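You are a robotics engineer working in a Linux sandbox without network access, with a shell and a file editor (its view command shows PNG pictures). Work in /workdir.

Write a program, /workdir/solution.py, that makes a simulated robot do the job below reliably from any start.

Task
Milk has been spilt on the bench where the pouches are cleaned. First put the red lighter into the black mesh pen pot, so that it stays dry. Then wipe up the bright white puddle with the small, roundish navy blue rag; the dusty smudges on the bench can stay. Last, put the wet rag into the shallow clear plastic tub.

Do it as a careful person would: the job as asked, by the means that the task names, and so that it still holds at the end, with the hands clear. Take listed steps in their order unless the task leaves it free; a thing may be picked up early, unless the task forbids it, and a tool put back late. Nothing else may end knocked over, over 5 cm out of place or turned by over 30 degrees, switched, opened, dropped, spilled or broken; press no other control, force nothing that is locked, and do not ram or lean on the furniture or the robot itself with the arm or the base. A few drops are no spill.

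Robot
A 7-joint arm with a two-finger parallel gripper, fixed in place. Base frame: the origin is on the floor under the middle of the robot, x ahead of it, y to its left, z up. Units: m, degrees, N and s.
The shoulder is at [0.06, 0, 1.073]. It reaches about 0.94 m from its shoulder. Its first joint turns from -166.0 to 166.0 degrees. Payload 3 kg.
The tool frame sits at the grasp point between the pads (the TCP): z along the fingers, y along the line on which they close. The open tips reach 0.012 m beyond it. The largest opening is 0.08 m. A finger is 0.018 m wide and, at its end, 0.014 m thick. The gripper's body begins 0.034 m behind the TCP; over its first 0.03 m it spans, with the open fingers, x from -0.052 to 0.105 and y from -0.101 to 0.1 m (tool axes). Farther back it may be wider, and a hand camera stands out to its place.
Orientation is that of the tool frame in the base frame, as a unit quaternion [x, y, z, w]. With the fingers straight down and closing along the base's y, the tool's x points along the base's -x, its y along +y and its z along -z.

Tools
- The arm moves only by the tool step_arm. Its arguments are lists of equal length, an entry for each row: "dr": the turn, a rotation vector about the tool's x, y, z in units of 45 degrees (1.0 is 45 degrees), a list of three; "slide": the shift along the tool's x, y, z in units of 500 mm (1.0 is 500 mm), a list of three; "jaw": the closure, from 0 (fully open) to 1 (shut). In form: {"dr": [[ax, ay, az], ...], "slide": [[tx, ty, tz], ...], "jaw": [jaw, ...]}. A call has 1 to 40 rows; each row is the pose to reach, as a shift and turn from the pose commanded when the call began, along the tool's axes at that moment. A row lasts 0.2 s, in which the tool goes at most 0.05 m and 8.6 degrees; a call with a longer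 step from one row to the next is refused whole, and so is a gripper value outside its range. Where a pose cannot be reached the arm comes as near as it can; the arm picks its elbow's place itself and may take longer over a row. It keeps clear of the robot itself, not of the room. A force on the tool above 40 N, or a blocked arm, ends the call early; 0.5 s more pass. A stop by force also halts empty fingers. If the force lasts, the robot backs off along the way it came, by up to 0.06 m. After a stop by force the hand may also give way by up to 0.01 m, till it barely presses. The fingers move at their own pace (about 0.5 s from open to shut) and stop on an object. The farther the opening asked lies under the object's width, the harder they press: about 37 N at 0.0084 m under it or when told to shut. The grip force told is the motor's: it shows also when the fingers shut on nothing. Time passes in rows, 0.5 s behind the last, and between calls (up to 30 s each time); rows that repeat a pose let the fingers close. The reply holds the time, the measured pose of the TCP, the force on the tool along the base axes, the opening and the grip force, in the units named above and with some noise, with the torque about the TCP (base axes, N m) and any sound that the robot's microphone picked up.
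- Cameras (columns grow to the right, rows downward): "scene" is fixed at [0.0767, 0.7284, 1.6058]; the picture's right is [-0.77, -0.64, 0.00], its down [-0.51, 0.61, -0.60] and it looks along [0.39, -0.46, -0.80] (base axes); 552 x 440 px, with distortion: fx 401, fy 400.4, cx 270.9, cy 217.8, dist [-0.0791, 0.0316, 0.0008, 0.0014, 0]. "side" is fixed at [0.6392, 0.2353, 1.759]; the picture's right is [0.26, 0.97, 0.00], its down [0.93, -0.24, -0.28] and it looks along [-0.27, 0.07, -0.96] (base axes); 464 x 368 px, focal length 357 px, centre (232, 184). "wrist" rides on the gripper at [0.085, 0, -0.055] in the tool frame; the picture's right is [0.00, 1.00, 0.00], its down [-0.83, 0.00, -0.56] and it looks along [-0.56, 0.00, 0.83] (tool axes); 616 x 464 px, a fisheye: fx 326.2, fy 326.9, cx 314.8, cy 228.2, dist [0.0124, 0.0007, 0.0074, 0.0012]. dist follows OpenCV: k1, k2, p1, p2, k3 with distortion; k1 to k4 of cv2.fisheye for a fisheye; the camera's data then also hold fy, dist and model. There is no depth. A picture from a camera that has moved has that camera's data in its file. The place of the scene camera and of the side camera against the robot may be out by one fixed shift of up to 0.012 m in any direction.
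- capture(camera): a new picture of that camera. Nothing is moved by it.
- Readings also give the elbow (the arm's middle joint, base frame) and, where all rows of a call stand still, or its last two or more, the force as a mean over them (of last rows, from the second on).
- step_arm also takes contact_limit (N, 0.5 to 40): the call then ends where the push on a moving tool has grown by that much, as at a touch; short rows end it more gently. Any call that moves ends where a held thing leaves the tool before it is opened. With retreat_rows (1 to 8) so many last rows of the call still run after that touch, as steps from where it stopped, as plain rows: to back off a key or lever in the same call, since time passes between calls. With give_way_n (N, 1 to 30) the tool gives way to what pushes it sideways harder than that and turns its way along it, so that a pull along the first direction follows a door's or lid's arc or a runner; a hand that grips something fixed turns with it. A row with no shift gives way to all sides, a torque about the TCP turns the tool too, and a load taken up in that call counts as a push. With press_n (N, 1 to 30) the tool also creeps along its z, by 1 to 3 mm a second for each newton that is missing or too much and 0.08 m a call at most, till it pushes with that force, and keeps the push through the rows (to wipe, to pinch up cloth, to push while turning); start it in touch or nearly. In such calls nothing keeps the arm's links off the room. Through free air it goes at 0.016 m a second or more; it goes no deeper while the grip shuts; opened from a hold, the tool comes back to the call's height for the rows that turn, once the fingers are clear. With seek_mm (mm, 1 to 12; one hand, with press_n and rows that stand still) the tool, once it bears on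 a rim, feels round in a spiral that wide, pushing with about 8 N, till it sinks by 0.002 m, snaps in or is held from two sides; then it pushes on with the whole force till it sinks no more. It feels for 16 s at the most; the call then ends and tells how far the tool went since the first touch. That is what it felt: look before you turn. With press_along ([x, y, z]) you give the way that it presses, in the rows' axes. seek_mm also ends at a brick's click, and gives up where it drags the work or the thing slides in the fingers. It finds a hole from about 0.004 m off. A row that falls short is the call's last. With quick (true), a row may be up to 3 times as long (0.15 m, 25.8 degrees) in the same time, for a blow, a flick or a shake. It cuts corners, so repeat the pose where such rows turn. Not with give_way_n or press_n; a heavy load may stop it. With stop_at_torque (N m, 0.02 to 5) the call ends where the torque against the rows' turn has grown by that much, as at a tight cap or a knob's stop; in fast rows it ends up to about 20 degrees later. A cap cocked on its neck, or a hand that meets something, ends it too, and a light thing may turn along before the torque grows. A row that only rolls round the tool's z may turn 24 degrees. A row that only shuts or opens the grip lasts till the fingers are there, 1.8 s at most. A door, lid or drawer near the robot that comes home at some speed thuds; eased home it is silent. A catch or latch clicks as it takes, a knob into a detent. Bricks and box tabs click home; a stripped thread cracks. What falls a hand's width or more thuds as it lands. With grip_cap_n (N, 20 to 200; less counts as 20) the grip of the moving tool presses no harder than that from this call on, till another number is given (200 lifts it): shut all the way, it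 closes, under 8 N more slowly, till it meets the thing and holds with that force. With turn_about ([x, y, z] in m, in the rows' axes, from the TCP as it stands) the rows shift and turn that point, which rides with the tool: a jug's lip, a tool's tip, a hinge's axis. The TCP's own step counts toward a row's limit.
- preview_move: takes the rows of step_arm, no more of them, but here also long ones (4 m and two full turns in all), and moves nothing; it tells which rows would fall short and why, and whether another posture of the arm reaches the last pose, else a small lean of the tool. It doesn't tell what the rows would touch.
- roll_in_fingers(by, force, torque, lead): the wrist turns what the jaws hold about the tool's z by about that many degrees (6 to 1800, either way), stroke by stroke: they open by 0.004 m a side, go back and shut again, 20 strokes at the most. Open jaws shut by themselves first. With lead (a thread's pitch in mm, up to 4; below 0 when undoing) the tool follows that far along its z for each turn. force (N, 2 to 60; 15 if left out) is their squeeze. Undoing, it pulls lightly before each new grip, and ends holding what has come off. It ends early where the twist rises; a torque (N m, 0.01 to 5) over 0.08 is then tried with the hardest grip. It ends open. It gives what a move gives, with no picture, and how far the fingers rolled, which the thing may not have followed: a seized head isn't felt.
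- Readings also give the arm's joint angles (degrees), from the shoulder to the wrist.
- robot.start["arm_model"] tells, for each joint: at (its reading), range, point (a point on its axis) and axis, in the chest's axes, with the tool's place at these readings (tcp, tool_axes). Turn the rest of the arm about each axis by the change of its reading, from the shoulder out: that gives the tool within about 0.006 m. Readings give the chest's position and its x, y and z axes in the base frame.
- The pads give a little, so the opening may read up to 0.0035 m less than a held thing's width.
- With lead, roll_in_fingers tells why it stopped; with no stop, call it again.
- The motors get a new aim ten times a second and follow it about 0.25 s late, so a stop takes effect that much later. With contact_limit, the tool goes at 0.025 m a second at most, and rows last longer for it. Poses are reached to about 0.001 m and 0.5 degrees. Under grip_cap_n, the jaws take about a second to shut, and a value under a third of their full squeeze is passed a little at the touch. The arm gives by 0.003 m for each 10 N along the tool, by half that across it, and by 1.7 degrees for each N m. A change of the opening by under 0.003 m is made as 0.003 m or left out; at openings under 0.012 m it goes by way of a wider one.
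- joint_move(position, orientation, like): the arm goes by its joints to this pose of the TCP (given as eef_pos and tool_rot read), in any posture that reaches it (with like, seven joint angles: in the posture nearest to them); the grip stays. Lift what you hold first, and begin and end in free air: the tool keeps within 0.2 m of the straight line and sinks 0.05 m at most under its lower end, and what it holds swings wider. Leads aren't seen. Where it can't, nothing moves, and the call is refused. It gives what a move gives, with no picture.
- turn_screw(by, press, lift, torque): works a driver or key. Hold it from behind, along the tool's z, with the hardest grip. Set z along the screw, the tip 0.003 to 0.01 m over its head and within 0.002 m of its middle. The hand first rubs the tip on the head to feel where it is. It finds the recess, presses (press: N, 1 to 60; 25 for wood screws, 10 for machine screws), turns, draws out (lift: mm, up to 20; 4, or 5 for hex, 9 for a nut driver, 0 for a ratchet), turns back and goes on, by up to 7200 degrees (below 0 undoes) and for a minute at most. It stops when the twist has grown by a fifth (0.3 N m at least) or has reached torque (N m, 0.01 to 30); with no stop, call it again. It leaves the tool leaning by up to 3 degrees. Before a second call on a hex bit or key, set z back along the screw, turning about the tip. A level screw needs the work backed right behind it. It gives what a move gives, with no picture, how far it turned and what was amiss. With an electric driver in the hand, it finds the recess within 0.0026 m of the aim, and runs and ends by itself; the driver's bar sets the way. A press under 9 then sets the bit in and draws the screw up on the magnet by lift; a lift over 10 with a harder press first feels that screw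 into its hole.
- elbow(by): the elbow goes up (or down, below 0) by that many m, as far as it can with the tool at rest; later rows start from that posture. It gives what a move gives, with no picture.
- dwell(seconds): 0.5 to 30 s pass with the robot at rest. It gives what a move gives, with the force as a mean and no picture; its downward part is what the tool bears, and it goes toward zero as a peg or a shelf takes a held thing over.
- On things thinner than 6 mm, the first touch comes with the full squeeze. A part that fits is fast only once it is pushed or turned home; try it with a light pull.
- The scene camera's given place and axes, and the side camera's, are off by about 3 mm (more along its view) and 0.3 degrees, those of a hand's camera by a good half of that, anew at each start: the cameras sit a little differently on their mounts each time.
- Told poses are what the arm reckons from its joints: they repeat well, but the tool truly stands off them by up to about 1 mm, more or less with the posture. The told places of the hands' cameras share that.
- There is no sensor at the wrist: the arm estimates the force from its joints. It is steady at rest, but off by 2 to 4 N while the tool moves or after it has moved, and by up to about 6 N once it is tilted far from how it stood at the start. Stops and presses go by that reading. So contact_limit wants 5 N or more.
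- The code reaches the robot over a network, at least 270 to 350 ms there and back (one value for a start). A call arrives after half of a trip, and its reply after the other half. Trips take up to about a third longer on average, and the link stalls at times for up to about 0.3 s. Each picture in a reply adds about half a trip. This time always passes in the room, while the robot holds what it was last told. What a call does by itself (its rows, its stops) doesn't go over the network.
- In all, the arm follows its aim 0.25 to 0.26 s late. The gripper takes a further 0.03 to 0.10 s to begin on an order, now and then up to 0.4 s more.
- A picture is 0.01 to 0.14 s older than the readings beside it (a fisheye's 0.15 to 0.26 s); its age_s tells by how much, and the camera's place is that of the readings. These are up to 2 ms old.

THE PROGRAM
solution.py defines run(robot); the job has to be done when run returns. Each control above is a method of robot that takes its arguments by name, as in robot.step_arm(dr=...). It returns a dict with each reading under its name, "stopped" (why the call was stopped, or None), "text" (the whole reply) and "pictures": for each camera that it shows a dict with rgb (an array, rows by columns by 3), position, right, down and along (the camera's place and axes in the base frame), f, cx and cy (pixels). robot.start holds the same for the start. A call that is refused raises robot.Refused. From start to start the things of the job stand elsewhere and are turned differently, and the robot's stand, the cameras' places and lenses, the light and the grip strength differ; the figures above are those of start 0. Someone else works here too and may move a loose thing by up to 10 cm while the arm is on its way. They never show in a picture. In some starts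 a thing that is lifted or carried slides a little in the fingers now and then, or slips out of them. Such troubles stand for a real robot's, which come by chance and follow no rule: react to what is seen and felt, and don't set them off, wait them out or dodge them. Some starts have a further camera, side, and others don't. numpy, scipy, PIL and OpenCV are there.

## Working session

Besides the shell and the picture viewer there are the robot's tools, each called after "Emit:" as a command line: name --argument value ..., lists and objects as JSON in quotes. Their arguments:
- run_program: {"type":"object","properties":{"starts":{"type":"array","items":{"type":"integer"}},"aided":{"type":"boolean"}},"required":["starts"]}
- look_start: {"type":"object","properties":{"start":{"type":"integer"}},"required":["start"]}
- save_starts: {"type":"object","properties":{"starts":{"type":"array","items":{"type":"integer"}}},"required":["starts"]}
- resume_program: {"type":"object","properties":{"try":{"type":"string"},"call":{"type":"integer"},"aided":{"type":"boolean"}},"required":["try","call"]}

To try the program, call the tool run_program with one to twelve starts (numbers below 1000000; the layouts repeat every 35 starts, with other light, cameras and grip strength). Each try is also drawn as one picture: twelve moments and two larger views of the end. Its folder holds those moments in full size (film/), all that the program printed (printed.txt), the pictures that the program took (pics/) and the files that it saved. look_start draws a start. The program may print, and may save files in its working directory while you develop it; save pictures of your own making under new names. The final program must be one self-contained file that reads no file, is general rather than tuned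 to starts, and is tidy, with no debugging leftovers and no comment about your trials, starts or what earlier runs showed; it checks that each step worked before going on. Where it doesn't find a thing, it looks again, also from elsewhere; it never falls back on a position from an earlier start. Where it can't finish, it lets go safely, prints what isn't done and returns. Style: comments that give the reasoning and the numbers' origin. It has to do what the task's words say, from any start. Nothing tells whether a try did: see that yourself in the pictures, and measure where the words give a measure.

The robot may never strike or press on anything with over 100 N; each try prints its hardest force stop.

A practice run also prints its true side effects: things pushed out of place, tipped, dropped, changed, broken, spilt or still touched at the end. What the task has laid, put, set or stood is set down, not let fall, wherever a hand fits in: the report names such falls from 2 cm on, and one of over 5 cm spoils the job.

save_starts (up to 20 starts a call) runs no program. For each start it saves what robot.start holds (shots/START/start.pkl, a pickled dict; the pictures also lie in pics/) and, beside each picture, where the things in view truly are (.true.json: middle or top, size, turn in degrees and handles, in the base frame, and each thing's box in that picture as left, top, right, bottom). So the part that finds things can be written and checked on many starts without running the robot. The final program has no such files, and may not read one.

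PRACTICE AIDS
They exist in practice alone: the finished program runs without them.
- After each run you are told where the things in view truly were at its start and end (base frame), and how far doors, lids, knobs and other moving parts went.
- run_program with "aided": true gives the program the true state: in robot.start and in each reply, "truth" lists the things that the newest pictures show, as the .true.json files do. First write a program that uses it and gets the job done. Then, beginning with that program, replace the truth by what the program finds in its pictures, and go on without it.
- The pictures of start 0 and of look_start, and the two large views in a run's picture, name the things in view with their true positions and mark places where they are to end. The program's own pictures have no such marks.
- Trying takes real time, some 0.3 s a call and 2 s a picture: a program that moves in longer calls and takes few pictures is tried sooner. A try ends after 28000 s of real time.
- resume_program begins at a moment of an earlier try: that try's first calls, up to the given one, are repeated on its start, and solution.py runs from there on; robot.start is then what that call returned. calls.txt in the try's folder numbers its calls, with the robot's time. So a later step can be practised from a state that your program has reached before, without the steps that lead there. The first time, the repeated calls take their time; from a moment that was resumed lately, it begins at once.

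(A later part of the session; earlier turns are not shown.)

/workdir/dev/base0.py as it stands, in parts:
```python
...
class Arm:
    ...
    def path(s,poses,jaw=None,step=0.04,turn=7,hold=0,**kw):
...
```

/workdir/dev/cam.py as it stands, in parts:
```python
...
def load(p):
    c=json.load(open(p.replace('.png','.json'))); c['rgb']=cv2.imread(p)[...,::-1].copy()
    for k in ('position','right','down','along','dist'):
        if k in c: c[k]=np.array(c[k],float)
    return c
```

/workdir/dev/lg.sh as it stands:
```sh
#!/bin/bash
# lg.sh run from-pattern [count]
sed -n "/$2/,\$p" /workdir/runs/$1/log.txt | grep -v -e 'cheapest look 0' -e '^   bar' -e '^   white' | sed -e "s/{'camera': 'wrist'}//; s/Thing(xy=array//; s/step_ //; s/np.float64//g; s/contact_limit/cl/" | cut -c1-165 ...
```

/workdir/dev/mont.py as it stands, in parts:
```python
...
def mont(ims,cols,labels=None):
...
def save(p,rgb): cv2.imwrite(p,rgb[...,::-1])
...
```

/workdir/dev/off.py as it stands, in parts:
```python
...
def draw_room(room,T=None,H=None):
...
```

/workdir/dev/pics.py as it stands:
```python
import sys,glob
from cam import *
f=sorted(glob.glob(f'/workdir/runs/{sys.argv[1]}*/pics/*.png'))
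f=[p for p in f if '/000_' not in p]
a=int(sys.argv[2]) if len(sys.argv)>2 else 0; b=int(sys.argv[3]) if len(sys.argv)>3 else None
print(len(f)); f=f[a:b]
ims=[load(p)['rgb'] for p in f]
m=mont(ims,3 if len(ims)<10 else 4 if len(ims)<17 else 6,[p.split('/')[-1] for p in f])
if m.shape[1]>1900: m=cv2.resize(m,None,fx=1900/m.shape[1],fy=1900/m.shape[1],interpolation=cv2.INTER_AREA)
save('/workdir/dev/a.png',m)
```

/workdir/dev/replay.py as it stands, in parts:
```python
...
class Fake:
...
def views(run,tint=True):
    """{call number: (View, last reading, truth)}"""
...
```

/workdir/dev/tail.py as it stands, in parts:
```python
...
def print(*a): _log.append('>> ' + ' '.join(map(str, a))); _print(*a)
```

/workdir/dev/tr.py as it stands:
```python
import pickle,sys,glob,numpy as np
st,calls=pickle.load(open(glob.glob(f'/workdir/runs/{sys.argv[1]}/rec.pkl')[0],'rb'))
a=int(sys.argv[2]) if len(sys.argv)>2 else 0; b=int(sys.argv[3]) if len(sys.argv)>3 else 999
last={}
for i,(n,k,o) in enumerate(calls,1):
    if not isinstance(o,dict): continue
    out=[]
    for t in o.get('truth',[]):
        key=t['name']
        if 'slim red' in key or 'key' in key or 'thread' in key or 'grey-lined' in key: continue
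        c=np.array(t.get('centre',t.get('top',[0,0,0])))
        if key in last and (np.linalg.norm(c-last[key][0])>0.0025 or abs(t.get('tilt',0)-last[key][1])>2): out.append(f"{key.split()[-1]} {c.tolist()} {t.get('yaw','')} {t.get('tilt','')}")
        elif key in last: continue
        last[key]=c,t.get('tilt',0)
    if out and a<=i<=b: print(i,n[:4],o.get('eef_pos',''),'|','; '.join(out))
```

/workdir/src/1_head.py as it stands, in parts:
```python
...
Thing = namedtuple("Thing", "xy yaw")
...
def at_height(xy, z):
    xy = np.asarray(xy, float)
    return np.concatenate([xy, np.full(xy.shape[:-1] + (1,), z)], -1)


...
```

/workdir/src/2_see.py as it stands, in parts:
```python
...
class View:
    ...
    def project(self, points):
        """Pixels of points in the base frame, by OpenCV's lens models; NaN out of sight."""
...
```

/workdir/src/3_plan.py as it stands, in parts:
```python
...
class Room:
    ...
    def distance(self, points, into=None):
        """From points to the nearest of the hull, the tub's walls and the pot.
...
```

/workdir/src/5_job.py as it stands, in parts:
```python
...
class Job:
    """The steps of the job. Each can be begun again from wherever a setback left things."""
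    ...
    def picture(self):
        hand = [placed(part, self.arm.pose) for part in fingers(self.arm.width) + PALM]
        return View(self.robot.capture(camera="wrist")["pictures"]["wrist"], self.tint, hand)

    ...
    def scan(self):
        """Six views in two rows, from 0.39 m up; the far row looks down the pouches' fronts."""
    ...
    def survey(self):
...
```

```bash
cd /workdir && python dev/tr.py 011_start7 60 76; python - <<'E'
import pickle
s,c=pickle.load(open('runs/011_start7/rec.pkl','rb'))
for i in (13,15,70):
    print(i, c[i-1][2]['text'][:700]); print({k:v for k,v in c[i-1][2].items() if k not in('text','pictures','truth')}.keys())
E
python dev/pics.py 011_start7 60 76
```

```text
66 step [0.4729, 0.5154, 0.8018] | lighter [0.452, 0.541, 0.791] -51.0 1
67 step [0.6538, 0.3427, 0.9581] | lighter [0.652, 0.336, 0.925] 68.0 60
68 step [0.6906, 0.3162, 0.9586] | lighter [0.691, 0.316, 0.924] 90.0 71
70 step [0.6902, 0.3129, 0.9331] | lighter [0.691, 0.313, 0.899] 90.0 71
71 step [0.6905, 0.3159, 0.9595] | lighter [0.691, 0.316, 0.925] 90.0 71
72 step [0.5903, 0.3769, 0.8024] | lighter [0.598, 0.345, 0.792] 103.0 1
73 step [0.5905, 0.3748, 0.7767] | lighter [0.598, 0.343, 0.766] 103.0 0
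74 step [0.5902, 0.3751, 0.7753] | lighter [0.589, 0.341, 0.766] 101.0 0
13 clock: 36.1
eef_pos: [0.3794, 0.6949, 0.9971]
tool_rot: [0.912, -0.332, 0.227, 0.082]
contact_force: [1.2, 1.1, 1.0]
torque: [-0.01, 0.16, -0.08]
grip_width: 0.04
finger_force: 0.1
joint angles: [73.5, 65.2, -3.7, 27.7, -22.7, 97.4, -69.3]
elbow: [0.1561, 0.3069, 1.1309]
out of reach, approached as far as the arm can: row 14 (row 14: the arm is stretched; short by 0.009 m and 6.0 degrees)
joints allow a turn about the tool's z of: [190.0, -140.0]
chest position: [-0.0001, 0.0, 1.0731]
chest axes: [[1.0, 0.0, 0.0], [0.0, 1.0, 0.0], [0.0, 0.0, 1.0]]
dict_keys(['stopped', 'clock', 'eef_pos', 'tool_rot', 'contact_force', 'torque', 'grip_width', 'finger_force', 'joint angles', 'elbow', 'out of reach, approached as far as the arm can', "joints allow a turn about the tool's z of", 'chest position', 'chest axes'])
15 clock: 38.6
eef_pos: [0.38, 0.693, 0.9957]
tool_rot: [0.909, -0.339, 0.227, 0.084]
contact_force: [0.6, 1.0, 2.3]
torque: [-0.03, 0.13, -0.15]
grip_width: 0.04
finger_force: 0.0
joint angles: [73.4, 65.9, -3.7, 26.5, -22.6, 98.3, -68.8]
elbow: [0.1571, 0.3069, 1.1269]
out of reach, approached as far as the arm can: row 3 (row 3: the arm is stretched; short by 0.006 m and 5.0 degrees)
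joints allow a turn about the tool's z of: [190.0, -140.0]
chest position: [-0.0001, 0.0, 1.0731]
chest axes: [[1.0, 0.0, 0.0], [0.0, 1.0, 0.0], [0.0, 0.0, 1.0]]
dict_keys(['stopped', 'clock', 'eef_pos', 'tool_rot', 'contact_force', 'torque', 'grip_width', 'finger_force', 'joint angles', 'elbow', 'out of reach, approached as far as the arm can', "joints allow a turn about the tool's z of", 'chest position', 'chest axes'])
70 clock: 164.9
eef_pos: [0.6902, 0.3129, 0.9331]
tool_rot: [-0.651, 0.704, 0.192, 0.208]
contact_force: [1.0, -1.4, -0.2]
torque: [0.05, 0.11, 0.07]
grip_width: 0.0222
finger_force: 34.2
joint angles: [12.0, 31.2, 11.6, 100.9, 38.4, 39.7, -92.6]
elbow: [0.2839, 0.0649, 1.3008]
joints allow a turn about the tool's z of: [220.0, -170.0]
chest position: [-0.0001, 0.0, 1.0731]
chest axes: [[1.0, 0.0, 0.0], [0.0, 1.0, 0.0], [0.0, 0.0, 1.0]]
stopped in row 7: the force on the tool changed by as much as was asked; the commanded pose now lies on the row's line, as far along as the tool got
dict_keys(['stopped', 'clock', 'eef_pos', 'tool_rot', 'contact_force', 'torque', 'grip_width', 'finger_force', 'joint angles', 'elbow', "joints allow a turn about the tool's z of", 'chest position', 'chest axes', 'stopped in row 7'])
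14Traceback (most recent call last):
  File "/workdir/dev/pics.py", line 8, in <module>
    m=mont(ims,3 if len(ims)<10 else 4 if len(ims)<17 else 6,[p.split('/')[-1] for p in f])
  File "/workdir/dev/mont.py", line 3, in mont
    h=max(i.shape[0] for i in ims);w=max(i.shape[1] for i in ims)
ValueError: max() iterable argument is empty
```

```bash
cd /workdir && python dev/tr.py 011_start5 | grep -n -i -B2 -A2 pouch | cut -c1-220 | head -40; grep -h "stopped in" runs/0{08,09,10,11}_*/log.txt | cut -c1-150
```

```text
1:13 step [0.2831, 0.6758, 0.8232] | pouch [0.332, 0.753, 0.823]  
2:15 step [0.2795, 0.6731, 0.8029] | pouch [0.323, 0.75, 0.818]  
3:16 step [0.2814, 0.6708, 0.776] | pouch [0.431, 0.765, 0.787]  
4-18 step [0.2817, 0.6716, 0.7997] | lighter [0.312, 0.661, 0.79] 162.0 1
5-19 step [0.3855, 0.4075, 0.9584] | lighter [0.385, 0.408, 0.924] 154.0 75
42 step_ 18 {'contact_limit': 6} t115.0 p[0.4669, 0.3787, 0.8653] F[0.6, -0.2, -0.8] w0.0222/36.8 q[-10, 43, 53, 110, -18, 63, -126] stopped in row 18
64 step_ 28  t159.5 p[0.4835, 0.5453, 0.8506] F[1.5, -1.4, -0.2] w0.0532/0.0 q[43, 41, 11, 93, -13, 47, -3] stopped in row 27: the force on the tool p
>> a move ended early: stopped in row 27: the force on the tool passed its limit at 51 N (the readings are from after the stop); the commanded pose is
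80 step_ 29  t196.8 p[0.502, 0.5267, 0.8502] F[0.8, 0.5, 1.5] w0.0612/0.1 q[73, 43, -26, 94, 21, 47, -3] stopped in row 28: the force on the tool pass
>> a move ended early: stopped in row 28: the force on the tool passed its limit at 52 N (the readings are from after the stop); the commanded pose is
96 step_ 32  t234.9 p[0.5217, 0.4992, 0.8506] F[3.2, -0.1, 0.9] w0.0615/0.9 q[76, 44, -33, 94, 27, 50, 4] stopped in row 30: the force on the tool pas
>> a move ended early: stopped in row 30: the force on the tool passed its limit at 50 N (the readings are from after the stop); the commanded pose is
112 step_ 35  t274.4 p[0.5458, 0.4762, 0.8492] F[0.3, -2.0, 3.5] w0.0615/0.4 q[73, 45, -34, 94, 29, 51, 17] stopped in row 34: the force on the tool p
>> a move ended early: stopped in row 34: the force on the tool passed its limit at 50 N (the readings are from after the stop); the commanded pose is
22 step_ 25  t57.0 p[0.4221, 0.587, 0.8011] F[-1.6, 0.7, -1.0] w0.0/33.1 q[25, 49, 33, 104, -21, 21, -37] stopped in row 11: the held thing left the t
>> a move ended early: stopped in row 11: the held thing left the tool; the commanded pose is now the measured one; trying again
48 step_ 8 {'contact_limit': 6} t139.1 p[0.6593, 0.1868, 0.7841] F[1.3, -0.9, -0.2] w0.0035/37.5 q[2, 40, 15, 108, -18, 34, -10] stopped in row 8: the
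82 step_ 7 {'contact_limit': 6} t202.6 p[0.4506, 0.649, 0.7797] F[0.7, -1.5, 1.7] w0.003/10.9 q[46, 57, 17, 80, -20, 36, 1] stopped in row 7: the forc
20 step_ 7 {'contact_limit': 6} t50.7 p[0.3973, 0.5601, 0.7788] F[-0.5, 0.9, 0.3] w0.022/43.1 q[14, 60, 48, 96, -30, 47, -89] stopped in row 7: the fo
60 step_ 8 {'contact_limit': 6} t162.2 p[0.699, 0.3689, 0.7828] F[0.7, 2.1, 2.1] w0.0028/43.2 q[1, 57, 31, 91, -13, 24, -48] stopped in row 8: the for
20 step_ 7 {'contact_limit': 6} t50.5 p[0.2405, 0.517, 0.7778] F[-0.2, 0.6, 1.0] w0.0221/37.6 q[88, 31, -14, 131, 4, 12, 40] stopped in row 7: the for
70 step_ 21 {'contact_limit': 6} t164.9 p[0.6902, 0.3129, 0.9331] F[1.0, -1.4, -0.2] w0.0222/34.2 q[12, 31, 12, 101, 38, 40, -93] stopped in row 7: thgrep: runs/008_*/log.txt: No such file or directory
```

```bash
cd /workdir && dev/lg.sh 011_start5 'foot grip' 100 | cut -c1-170; cat dev/tr.py
```

```text
   foot grip [  0.2807   0.6728   0.7768 161.5651  38.       0.    ] 0.29128613640933154
13 27  t36.7 p[0.2831, 0.6758, 0.8232] F[2.7, -1.9, 3.4] w0.04/0.0 q[79, 52, 1, 79, -44, 63, -56]  
14 capture 
   pot ([0.3945, 0.5295]), yaw=0.0) 0.03515718877315521
   lighter at [-0.0243 -0.0117] [0.0401 0.0114]
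15 2  t38.6 p[0.2795, 0.6731, 0.8029] F[-0.5, -1.5, 6.7] w0.04/0.1 q[79, 53, 1, 80, -45, 62, -55]  
16 6 {'cl': 8} t40.7 p[0.2814, 0.6708, 0.776] F[1.7, -2.3, 5.6] w0.0396/0.0 q[79, 57, 1, 77, -45, 62, -55]  
17 3  t42.3 p[0.2811, 0.6712, 0.7758] F[1.4, 0.7, 4.9] w0.0224/23.0 q[79, 57, 1, 77, -44, 62, -56]  
18 3  t44.5 p[0.2817, 0.6716, 0.7997] F[0.2, 0.0, 1.5] w0.0224/23.0 q[79, 54, 1, 79, -45, 62, -55]  
   cheapest reach the pot 1.3152740647395815 187 399
   entry [  0.3985   0.4024   0.858  155.0999 -33.       0.    ]
19 26  t51.1 p[0.3855, 0.4075, 0.9584] F[-1.6, -0.5, 0.3] w0.0224/22.7 q[24, 12, 19, 122, 30, 64, -130]  
20 capture 
   pot ([0.3935, 0.405 ]), yaw=0.0) 0.4991540312767029
21 21 {'cl': 6} t56.8 p[0.3987, 0.4035, 0.8581] F[-1.1, 1.0, 1.0] w0.0224/22.6 q[24, 24, 19, 122, 29, 52, -135]  
22 3  t58.4 p[0.3986, 0.4035, 0.858] F[-1.2, 0.6, 1.3] w0.0295/0.0 q[24, 24, 19, 122, 29, 52, -135]  
23 1  t59.6 p[0.3986, 0.4035, 0.858] F[-1.2, 0.3, 1.5] w0.0255/0.1 q[24, 24, 19, 122, 29, 52, -135]  
24 4  t61.3 p[0.3988, 0.4028, 0.9181] F[-1.2, 0.7, 1.2] w0.0255/0.0 q[23, 17, 19, 122, 29, 59, -132]  
   cheapest look 1.1312710693070194 780 5040
25 16  t65.7 p[0.3554, 0.4231, 0.9304] F[-0.3, -0.2, 0.1] w0.0255/0.0 q[47, 8, 15, 132, -46, 48, -59]  
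26 1  t67.2 p[0.3555, 0.423, 0.9304] F[-0.5, -0.2, 0.3] w0.0796/0.1 q[47, 8, 15, 132, -46, 48, -59]  
27 capture 
   pot ([0.397, 0.403]), yaw=0.0) 0.862332284450531
   red in pot 694
   cheapest take the rag 1.6043837904331244 246 1701
28 33  t76.3 p[0.4883, 0.5823, 0.844] F[-1.2, 0.7, 0.9] w0.0475/0.0 q[60, 45, -6, 86, 0, 47, 61]  
29 capture 
   pot ([0.453, 0.431]), yaw=0.0) 0.10217081755399704
   rag [0.4894 0.5817] [0.4892 0.5815] [ 0.4894  0.5817  0.7747 -6.4359 -5.      0.    ]
30 3  t78.5 p[0.4901, 0.5807, 0.7898] F[-0.3, -0.7, 1.2] w0.0475/0.2 q[59, 51, -6, 84, 0, 42, 61]  
31 4 {'cl': 6} t80.1 p[0.4888, 0.5826, 0.7781] F[1.6, -0.7, 1.4] w0.0475/0.2 q[59, 53, -6, 84, 0, 42, 62]  
32 5 {'press_n': 6} t82.0 p[0.4896, 0.5835, 0.7748] F[0.0, -2.0, 7.3] w0.0477/0.3 q[59, 53, -6, 83, 0, 41, 62]  
33 2 {'press_n': 6} t88.0 p[0.4895, 0.5835, 0.7749] F[-2.0, 1.0, 6.7] w0.0031/10.7 q[59, 53, -6, 83, 1, 41, 62]  
34 7  t90.2 p[0.4893, 0.5826, 0.8717] F[-2.5, -0.8, 1.2] w0.0031/10.4 q[59, 43, -6, 86, 0, 49, 62]  
   cheapest wipe 0.2811666552273357 702 1512
35 24  t97.9 p[0.1757, 0.7591, 0.8752] F[-0.5, -1.4, 0.9] w0.0031/10.7 q[78, 54, 5, 65, -5, 61, 67]  
36 7  t100.1 p[0.1837, 0.7349, 0.7819] F[0.2, -1.3, -0.2] w0.0031/10.3 q[77, 58, 5, 73, -5, 50, 66]  
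37 5 {'press_n': 5} t102.0 p[0.1835, 0.7358, 0.7777] F[0.6, -3.9, 5.3] w0.0031/10.5 q[77, 58, 5, 72, -5, 50, 66]  
38 33 {'press_n': 5} t109.4 p[0.2041, 0.5764, 0.7759] F[-1.6, 1.3, 5.3] w0.0031/10.0 q[71, 36, 5, 116, -6, 28, 63]  
39 7  t111.6 p[0.205, 0.5755, 0.8725] F[0.0, 0.2, -0.5] w0.0031/10.9 q[69, 24, 7, 118, -4, 39, 62]  
   cheapest look past the rag 1.7141716353983414 74 126
40 10  t114.7 p[0.3196, 0.5337, 0.895] F[-0.1, -1.1, -0.3] w0.0031/10.3 q[54, 22, 10, 118, -6, 41, 22]  
41 capture 
   milk 19 0.05740368250038682
>> some milk is left; trying again
   cheapest wipe 0.027572461781507584 1067 1512
42 7  t119.0 p[0.3058, 0.5586, 0.8754] F[-2.0, -2.3, 0.1] w0.0031/10.0 q[57, 26, 10, 114, -7, 40, 27]  
43 7  t121.2 p[0.2891, 0.5785, 0.7824] F[0.8, 0.7, 0.6] w0.0031/10.4 q[60, 38, 8, 110, -10, 32, 32]  
44 5 {'press_n': 5} t123.0 p[0.2892, 0.5789, 0.7789] F[-1.2, 0.5, 2.8] w0.0031/10.6 q[61, 39, 8, 110, -10, 32, 32]  
45 14 {'press_n': 5} t126.7 p[0.2468, 0.6398, 0.7756] F[0.9, -3.1, 5.1] w0.0031/10.3 q[66, 45, 8, 98, -10, 38, 37]  
46 7  t128.9 p[0.2474, 0.6388, 0.8728] F[-0.3, -1.7, 0.5] w0.0031/10.0 q[64, 35, 10, 100, -8, 46, 36]  
   cheapest look past the rag 1.3318826416638874 74 126
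47 11  t132.2 p[0.3197, 0.534, 0.895] F[1.5, -0.5, 0.2] w0.0031/10.6 q[54, 22, 11, 118, -6, 41, 22]  
48 capture 
   milk 0 0.06189076280365156
   cheapest reach the tub 3.797124665471682 249 102060
   tub entry [  0.6065   0.2775   0.804  100.       0.       0.    ] [0. 0.] 0.0
49 28  t139.8 p[0.608, 0.2795, 0.9048] F[-0.8, 0.1, 0.5] w0.0031/10.3 q[20, 24, 7, 112, -4, 44, -70]  
50 capture 
   tub ([0.6065, 0.2775]), yaw=101.0) 0.790715217590332
51 6  t142.9 p[0.6061, 0.2778, 0.8439] F[0.1, -0.9, 0.4] w0.0031/10.1 q[20, 30, 7, 113, -5, 38, -70]  
52 8 {'cl': 6} t145.4 p[0.6066, 0.2775, 0.8047] F[1.2, 0.6, 0.7] w0.0031/10.5 q[21, 34, 6, 113, -6, 33, -69]  
53 1  t146.6 p[0.6066, 0.2775, 0.8048] F[1.1, 0.4, 0.7] w0.0121/0.0 q[21, 34, 6, 113, -6, 33, -69]  
54 1  t147.7 p[0.6067, 0.2777, 0.8089] F[1.2, 0.7, -1.1] w0.0121/0.0 q[21, 34, 6, 113, -6, 33, -69]  
55 1  t148.9 p[0.6067, 0.2777, 0.8089] F[1.1, 0.6, -1.0] w0.0282/0.1 q[21, 34, 6, 113, -6, 34, -69]  
56 5  t150.8 p[0.6061, 0.2775, 0.8749] F[-0.4, -2.1, -1.8] w0.0282/0.1 q[20, 26, 8, 114, -5, 40, -70]  
57 13  t154.6 p[0.5757, 0.3119, 0.9303] F[-1.0, 2.0, -0.1] w0.0282/0.0 q[34, 20, 4, 116, -42, 50, -66]  
58 1  t156.0 p[0.5758, 0.3119, 0.9303] F[-1.1, 2.2, -0.3] w0.0799/0.0 q[34, 20, 4, 116, -42, 50, -66]  
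59 capture 
   tub ([0.6065, 0.2775]), yaw=101.0) 0.7626025080680847
   in tub ((1.0), (-0.010357597755132071))
>> done
60 6  t159.3 p[0.5763, 0.3121, 1.0097] F[0.4, -1.6, -0.5] w0.0799/0.0 q[34, 13, 5, 113, -37, 58, -72]  
import pickle,sys,glob,numpy as np
st,calls=pickle.load(open(glob.glob(f'/workdir/runs/{sys.argv[1]}/rec.pkl')[0],'rb'))
a=int(sys.argv[2]) if len(sys.argv)>2 else 0; b=int(sys.argv[3]) if len(sys.argv)>3 else 999
last={}
for i,(n,k,o) in enumerate(calls,1):
    if not isinstance(o,dict): continue
    out=[]
    for t in o.get('truth',[]):
        key=t['name']
        if 'slim red' in key or 'key' in key or 'thread' in key or 'grey-lined' in key: continue
        c=np.array(t.get('centre',t.get('top',[0,0,0])))
        if key in last and (np.linalg.norm(c-last[key][0])>0.0025 or abs(t.get('tilt',0)-last[key][1])>2): out.append(f"{key.split()[-1]} {c.tolist()} {t.get('yaw','')} {t.get('tilt','')}")
        elif key in last: continue
        last[key]=c,t.get('tilt',0)
    if out and a<=i<=b: print(i,n[:4],o.get('eef_pos',''),'|','; '.join(out))
```

```bash
cd /workdir/dev && cat room.py off.py replay.py; ls ../runs/011_start5 ../runs/011_start5/film; python room.py 011_start5
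```

```text
from replay import *
ims=[]
for run in sys.argv[1:]:
    r=Fake(run); j=Job(r); j.survey(); room=j.room
    ims.append(draw_room(room,views(run)[12][2])[20:420,20:440])
if len(ims)==1:
    V=[x[2]['pictures']['wrist']['rgb'] for x in r.calls if x[0]=='capture'][:6]
    save('a.png',mont([cv2.resize(ims[0],None,fx=2,fy=2,interpolation=0),cv2.resize(mont(V,2),None,fx=.62,fy=.62)],2))
else: save('a.png',mont(ims,4,sys.argv[1:]))
import sys,glob,time
from cam import *
np.set_printoptions(precision=4,suppress=True,linewidth=170)
VERB=[0]; LAST={}
def LOG(*a,quiet=False):
    LAST.setdefault(a[0],[]).append(a[1:])
    if VERB[0]>quiet and a[0]!='heights': print('   ',*a)
for f in sorted(glob.glob('/workdir/src/[1-9]_*.py')): exec(compile(open(f).read(),f,'exec'))
def boxes(o):
    R=Rotation.from_quat(o['tool_rot']).as_matrix(); p=np.array(o['eef_pos'])
    return [p+b@R.T for b in fingers(o['grip_width'])+PALM]
def survey(f):
    st,out=pickle.load(open(f,'rb'))
    V=[View(c,None,boxes(o)) for c,t,o in out]
    T={}
    for c,t,o in out:
        for x in t: T[x['name']]=x
    return st,V,T
def draw_room(room,T=None,H=None):
    g=room.grid; H=LAST['heights'][-1][0] if H is None else H
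    im=cv2.applyColorMap((H/0.22*255).astype(np.uint8),cv2.COLORMAP_TURBO)[...,::-1].copy()
    im[room.to_edge==0]=(90,60,30); im[room.to_small==0]=(255,0,255); im[room.to_milk==0]=255
    im[np.abs(room.to_pot(g.xy))<.003]=(0,255,0); im[np.abs(room.to_tub(g.xy))<.003]=(0,255,0)
    im=cv2.resize(im,None,fx=2,fy=2,interpolation=0)
    for n,t in (T or {}).items():
        if 'pouch' in n and 'corners' in t: cv2.polylines(im,[(g.index(np.array(t['corners'])[:,:2])[:,::-1]*2+.5).astype(np.int32)],True,(255,255,255))
    return np.rot90(im)
from off import *
class End(Exception): pass
class Fake:
    class Refused(Exception): pass
    def __init__(s,run):
        s.start,s.calls=pickle.load(open(glob.glob(f'/workdir/runs/{run}/rec.pkl')[0],'rb')); s.i=0
    def __getattr__(s,n):
        def f(**k):
            if s.i>=len(s.calls) or s.calls[s.i][0]!=n: raise End(s.i,n)
            s.i+=1; return s.calls[s.i-1][2]
        return f
def views(run,tint=True):
    """{call number: (View, last reading, truth)}"""
    r=Fake(run); out={}; last=r.start; T={}; t=None
    for i,(n,k,o) in enumerate(r.calls,1):
        if not isinstance(o,dict): continue
        T=T|{x['name']:x for x in o.get('truth',[])}
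        if 'eef_pos' in o: last=o
        if n=='capture' and 'wrist' in o['pictures']:
            out[i]=(View(o['pictures']['wrist'],t,boxes(last)),last,T)
            if len(out)==6 and tint: t=np.median([v[0].tint for v in out.values()],0)
    return out
../runs/011_start5:
calls.txt
film
film.png
log.txt
pics
printed.txt
rec.pkl
solution.py

../runs/011_start5/film:
00_0s.png
01_13s.png
02_20s.png
03_42s.png
04_57s.png
05_76s.png
06_82s.png
07_98s.png
08_119s.png
09_140s.png
10_148s.png
11_159s.png
```

View /workdir/dev/a.png

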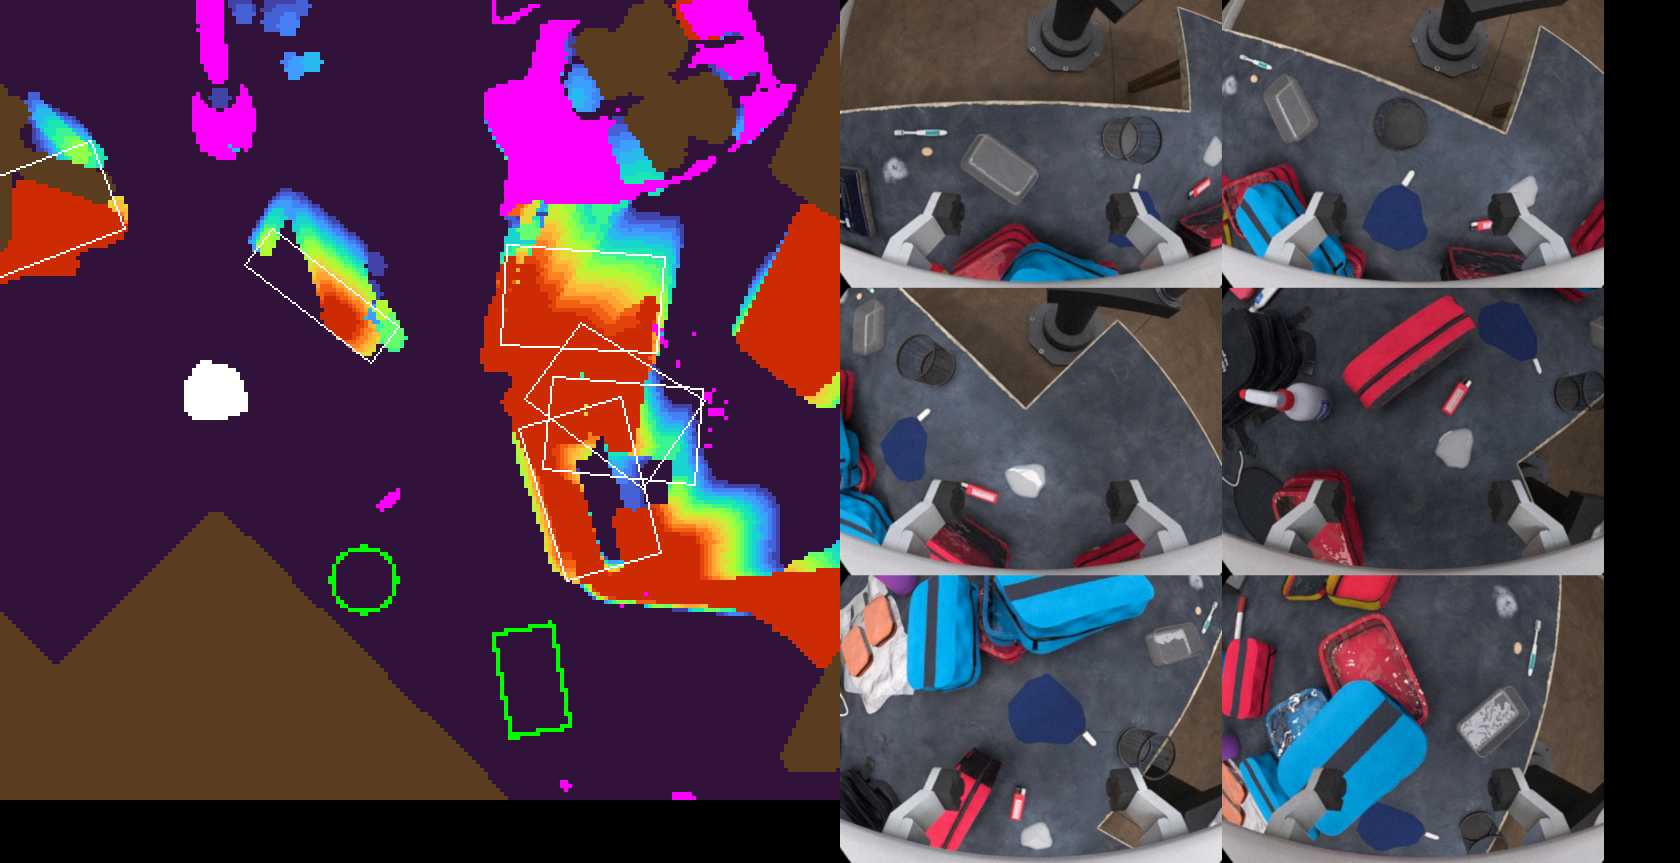

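View /workdir/runs/011_start5/film.png

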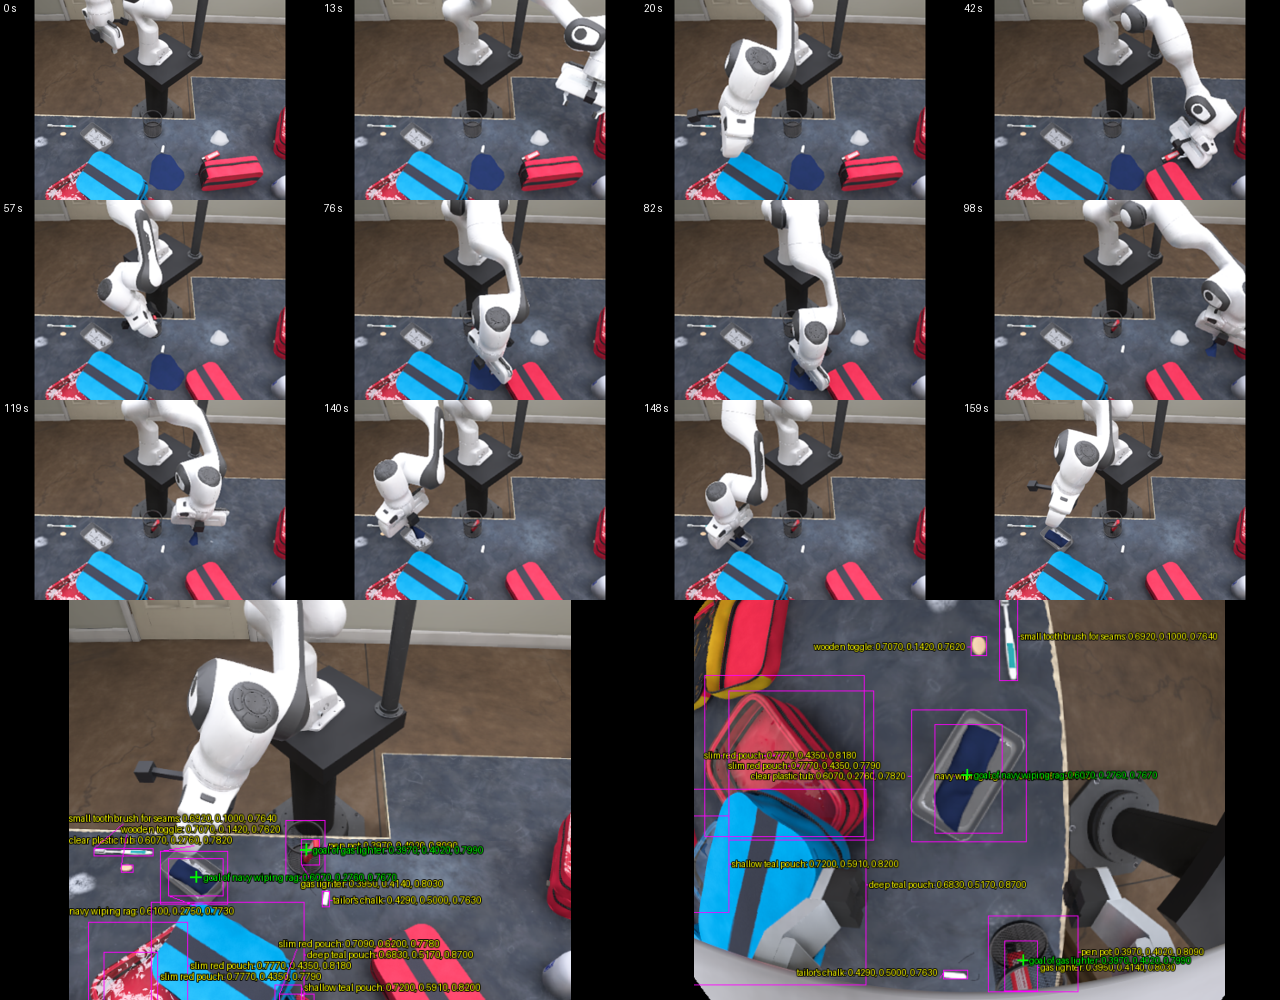

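```bash
cd /workdir/dev && ls ../runs; cat > solid.py <<'E'
from replay import *
run=sys.argv[1]
r=Fake(run); j=Job(r); V=j.scan(); j.scan=lambda:V; j.survey()
ims=[]
for v in V:
    im=np.clip((v.picture['rgb']/255.)**0.6*255,0,255).astype(np.uint8).copy()
    e=v.solid&~ndimage.binary_erosion(v.solid); im[e]=(0,255,0)
    e=v.free&~ndimage.binary_erosion(v.free); im[e]=(255,255,0)
    ims.append(im)
save('a.png',mont(ims,3))
print([t for n,t in views(run)[12][2].items() if 'black-lined' in n or 'work' in n])
E
python solid.py 011_start5
```

```text
002_start0
003_start0
004_start0
005_start0
006_start0
006_start5
007_start1
007_start10
007_start11
007_start19
007_start41
007_start43
007_start44
007_start49
007_start5
007_start50
007_start51
007_start7
009_start0
009_start51
010_start0
010_start19
010_start51
011_start1
011_start10
011_start11
011_start19
011_start5
011_start7
[{'name': 'black-lined red pouch', 'centre': [0.344, 0.759, 0.828], 'corners': [[0.443, 0.721, 0.793], [0.285, 0.843, 0.792], [0.249, 0.798, 0.862], [0.408, 0.676, 0.863]], 'top_z': 0.898}]
```

View /workdir/dev/a.png

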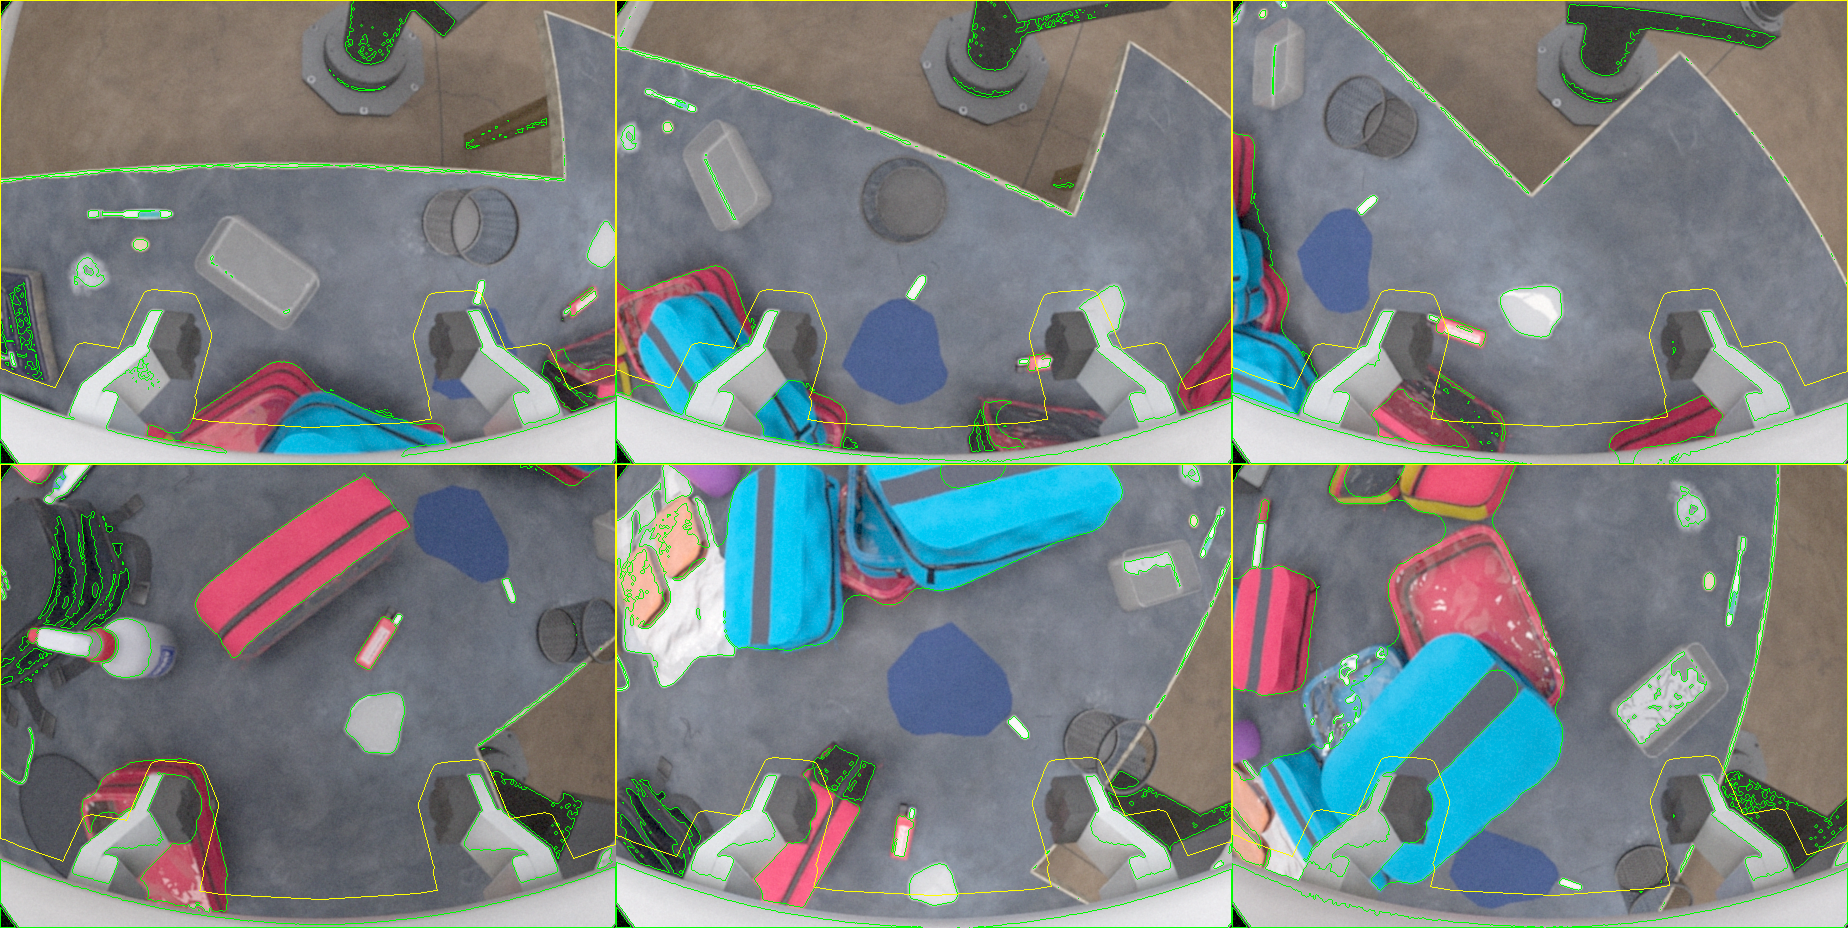

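```bash
cd /workdir/dev && cat > feat.py <<'E'
from replay import *
ims=[]
for run in ['011_start5','011_start11','011_start7','011_start1','010_start51']:
    W=views(run); T=W[12][2]; c=np.array(T['black-lined red pouch']['centre'])
    for i in list(W)[:6]:
        v=W[i][0]; uv=v.project(c)
        if not np.isfinite(uv).all() or not(0<uv[0]<616 and 0<uv[1]<470): continue
        x,y=int(np.clip(uv[0],110,506)),int(np.clip(uv[1],90,374))
        sl=np.s_[y-90:y+90,x-110:x+110]
        rgb=v.picture['rgb']; logs=np.log(cv2.GaussianBlur(rgb.astype(np.float32),(0,0),1.5)+8)-v.tint
        blue=logs[...,2]-logs[...,0]; light=cv2.GaussianBlur(v.light,(0,0),1.2)
        cm=lambda a,lo,hi:cv2.applyColorMap((np.clip((a-lo)/(hi-lo),0,1)*255).astype(np.uint8),cv2.COLORMAP_TURBO)[...,::-1]
        ims.append(np.hstack([((rgb/255.)**.6*255).astype(np.uint8)[sl],cm(light,-1.2,0)[sl],cm(blue,-.5,.1)[sl]]))
save('a.png',mont(ims[:18],3))
E
python feat.py
```

```text
(no output)
```

View /workdir/dev/a.png

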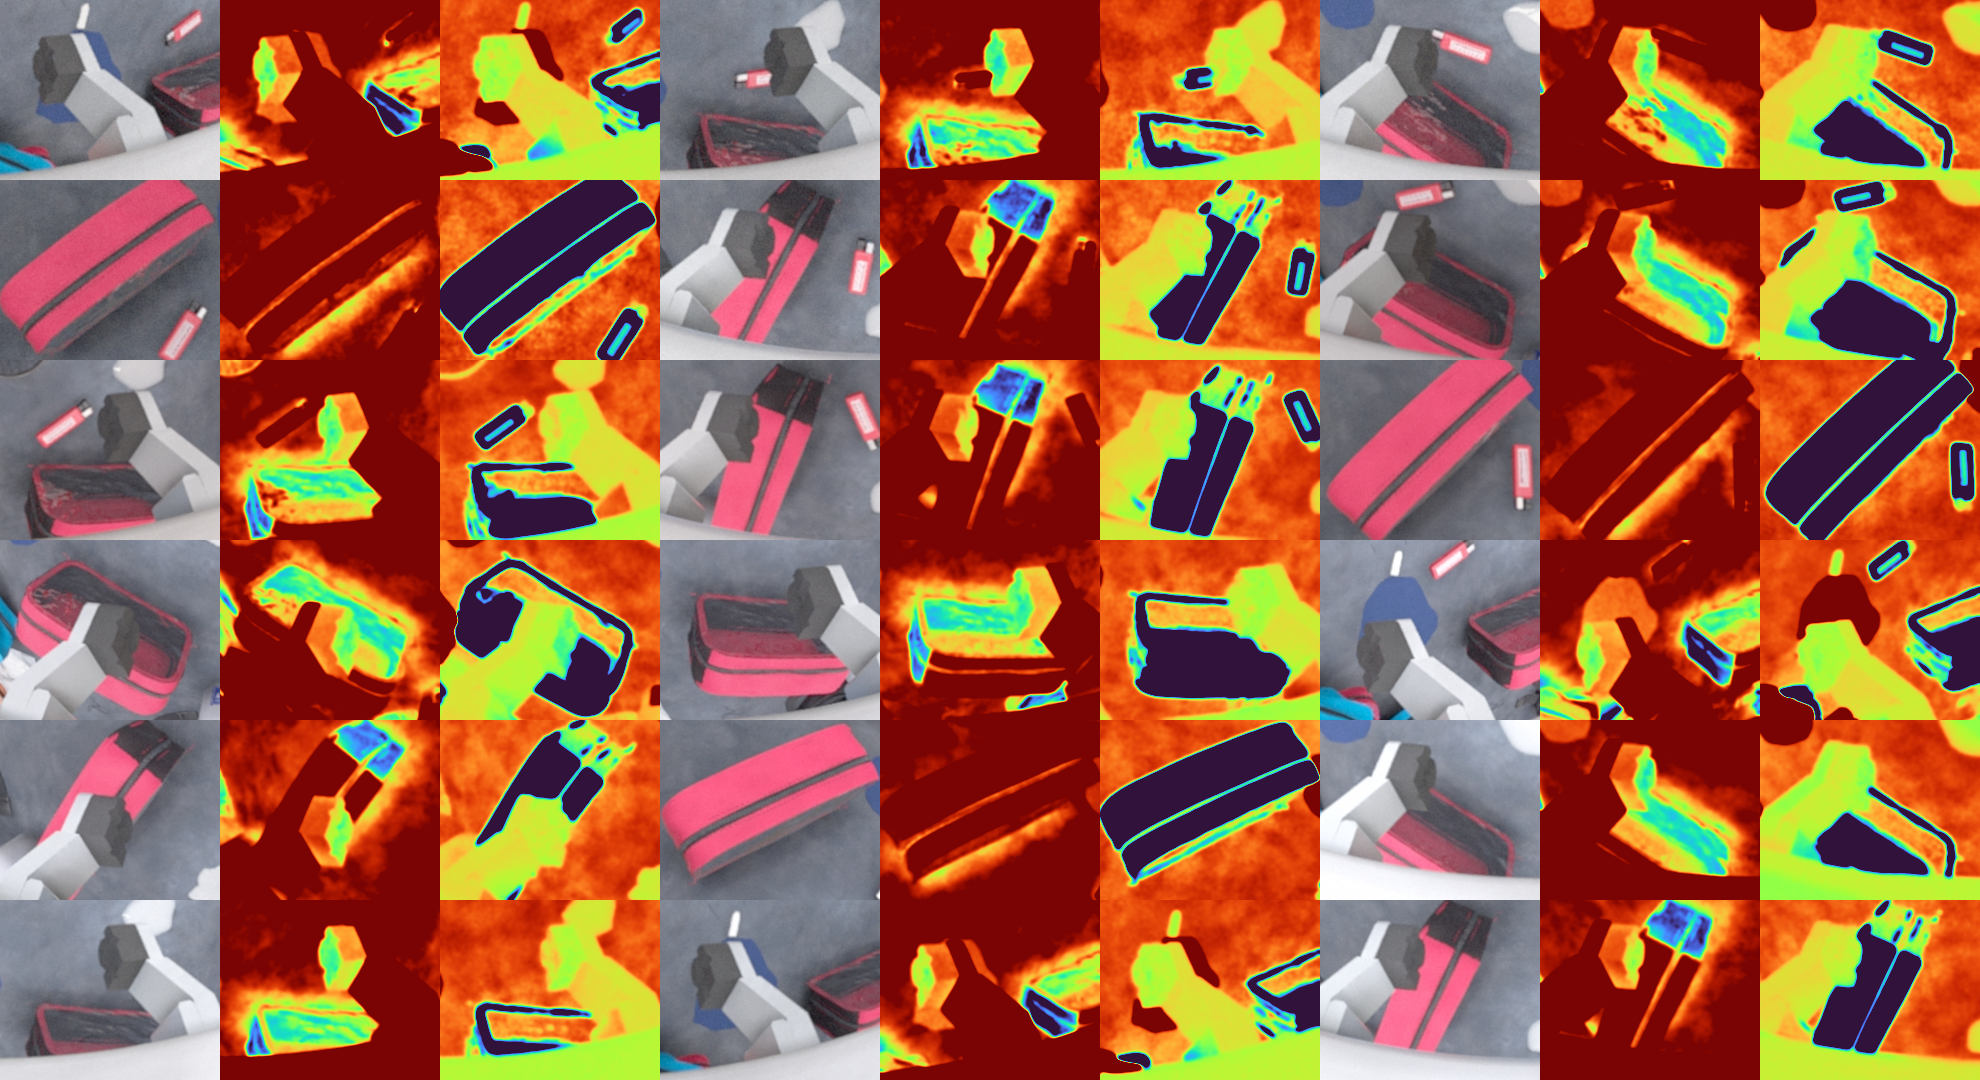

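```bash
cd /workdir/dev && cat ed.py; ls ../runs/007_start1; cat > hull.py <<'E'
from replay import *
import os
from multiprocessing import Pool
def load(run):
    d=f'/workdir/runs/{run}/'
    if os.path.exists(d+'rec.pkl'):
        W=views(run,False); k=list(W)[:6]; return Fake(run).start,[W[i][0] for i in k],W[k[-1]][2]
    return survey(glob.glob(d+'*.pkl')[0])
def job(run):
    st,V,T=load(run)
    class R: start=st
    j=Job(R); j.scan=lambda:V; j.survey(); return j,V,T
def one(run):
    j,V,T=job(run); room=j.room
    if 'black-lined red pouch' in T: C=np.array(T['black-lined red pouch']['corners'])[:,:2]; a,b=C[2],C[3]
    else: a,b=j.rag.xy+[-.24,.219],j.rag.xy+[-.082,.097]
    n=np.array([.61,.79]); s=np.linspace(.06,.94,12)[:,None]; e=a+s*(b-a)
    pot=room.pot; room.pot=Thing(np.zeros(2),0)
    d=lambda off,z:room.distance(at_height(e+off*n,z))*1000
    txt=f"{run:12s} edge {d(0,.86).max():5.0f} {d(0,.86).mean():5.0f} top {d(.025,.89).max():5.0f} {d(.025,.89).mean():5.0f} | out30 hi {d(-.03,.87).min():5.0f} {d(-.03,.87).mean():5.0f} lo {d(-.03,.775).min():5.0f} {d(-.03,.775).mean():5.0f} | lighter {room.distance(at_height(j.lighter.xy,.78)[None])[0]*1000:4.0f} rag {room.distance(at_height(j.rag.xy,.80)[None])[0]*1000:4.0f} {room.distance(at_height(j.rag.xy,.87)[None])[0]*1000:4.0f} pot {room.distance(at_height(pot.xy,.86)[None])[0]*1000:4.0f}"
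    room.pot=pot
    return txt,draw_room(room,T)[60:400,60:400]
if __name__=='__main__':
    runs=sys.argv[1:] or sorted(os.path.basename(p) for p in glob.glob('/workdir/runs/0*') if p.split('/')[-1]>='007')
    with Pool(4) as p: out=p.map(one,runs)
    print('\n'.join(t for t,_ in out)); save('a.png',mont([i for _,i in out][-24:],6,runs[-24:]))
E
nproc; time python hull.py
```

```text
def edit(f,pairs):
    f='/workdir/src/'+f; s=open(f).read()
    for p in pairs:
        if len(p)==2:
            assert s.count(p[0])==1,(f,p[0],s.count(p[0])); s=s.replace(p[0],p[1])
        else:
            a=s.index(p[0]); b=s.index(p[1],a+1) if p[1] else len(s); s=s[:a]+p[2]+s[b:]
    open(f,'w').write(s)
calls.txt
film
film.png
pics
printed.txt
room.pkl
solution.py
survey.pkl
2multiprocessing.pool.RemoteTraceback: 
"""
Traceback (most recent call last):
  File "/workdir/dev/hull.py", line 14, in one
    j,V,T=job(run); room=j.room
          ~~~^^^^^
  File "/workdir/dev/hull.py", line 10, in job
    st,V,T=load(run)
           ~~~~^^^^^
  File "/workdir/dev/hull.py", line 8, in load
    return survey(glob.glob(d+'*.pkl')[0])
  File "/workdir/dev/off.py", line 13, in survey
    st,out=pickle.load(open(f,'rb'))
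    ^^^^^^
ValueError: too many values to unpack (expected 2)
"""

The above exception was the direct cause of the following exception:

Traceback (most recent call last):
  File "/workdir/dev/hull.py", line 25, in <module>
    with Pool(4) as p: out=p.map(one,runs)
                           ~~~~~^^^^^^^^^^
ValueError: too many values to unpack (expected 2)

real	1m0.655s
user	1m48.179s
sys	0m3.875s
```

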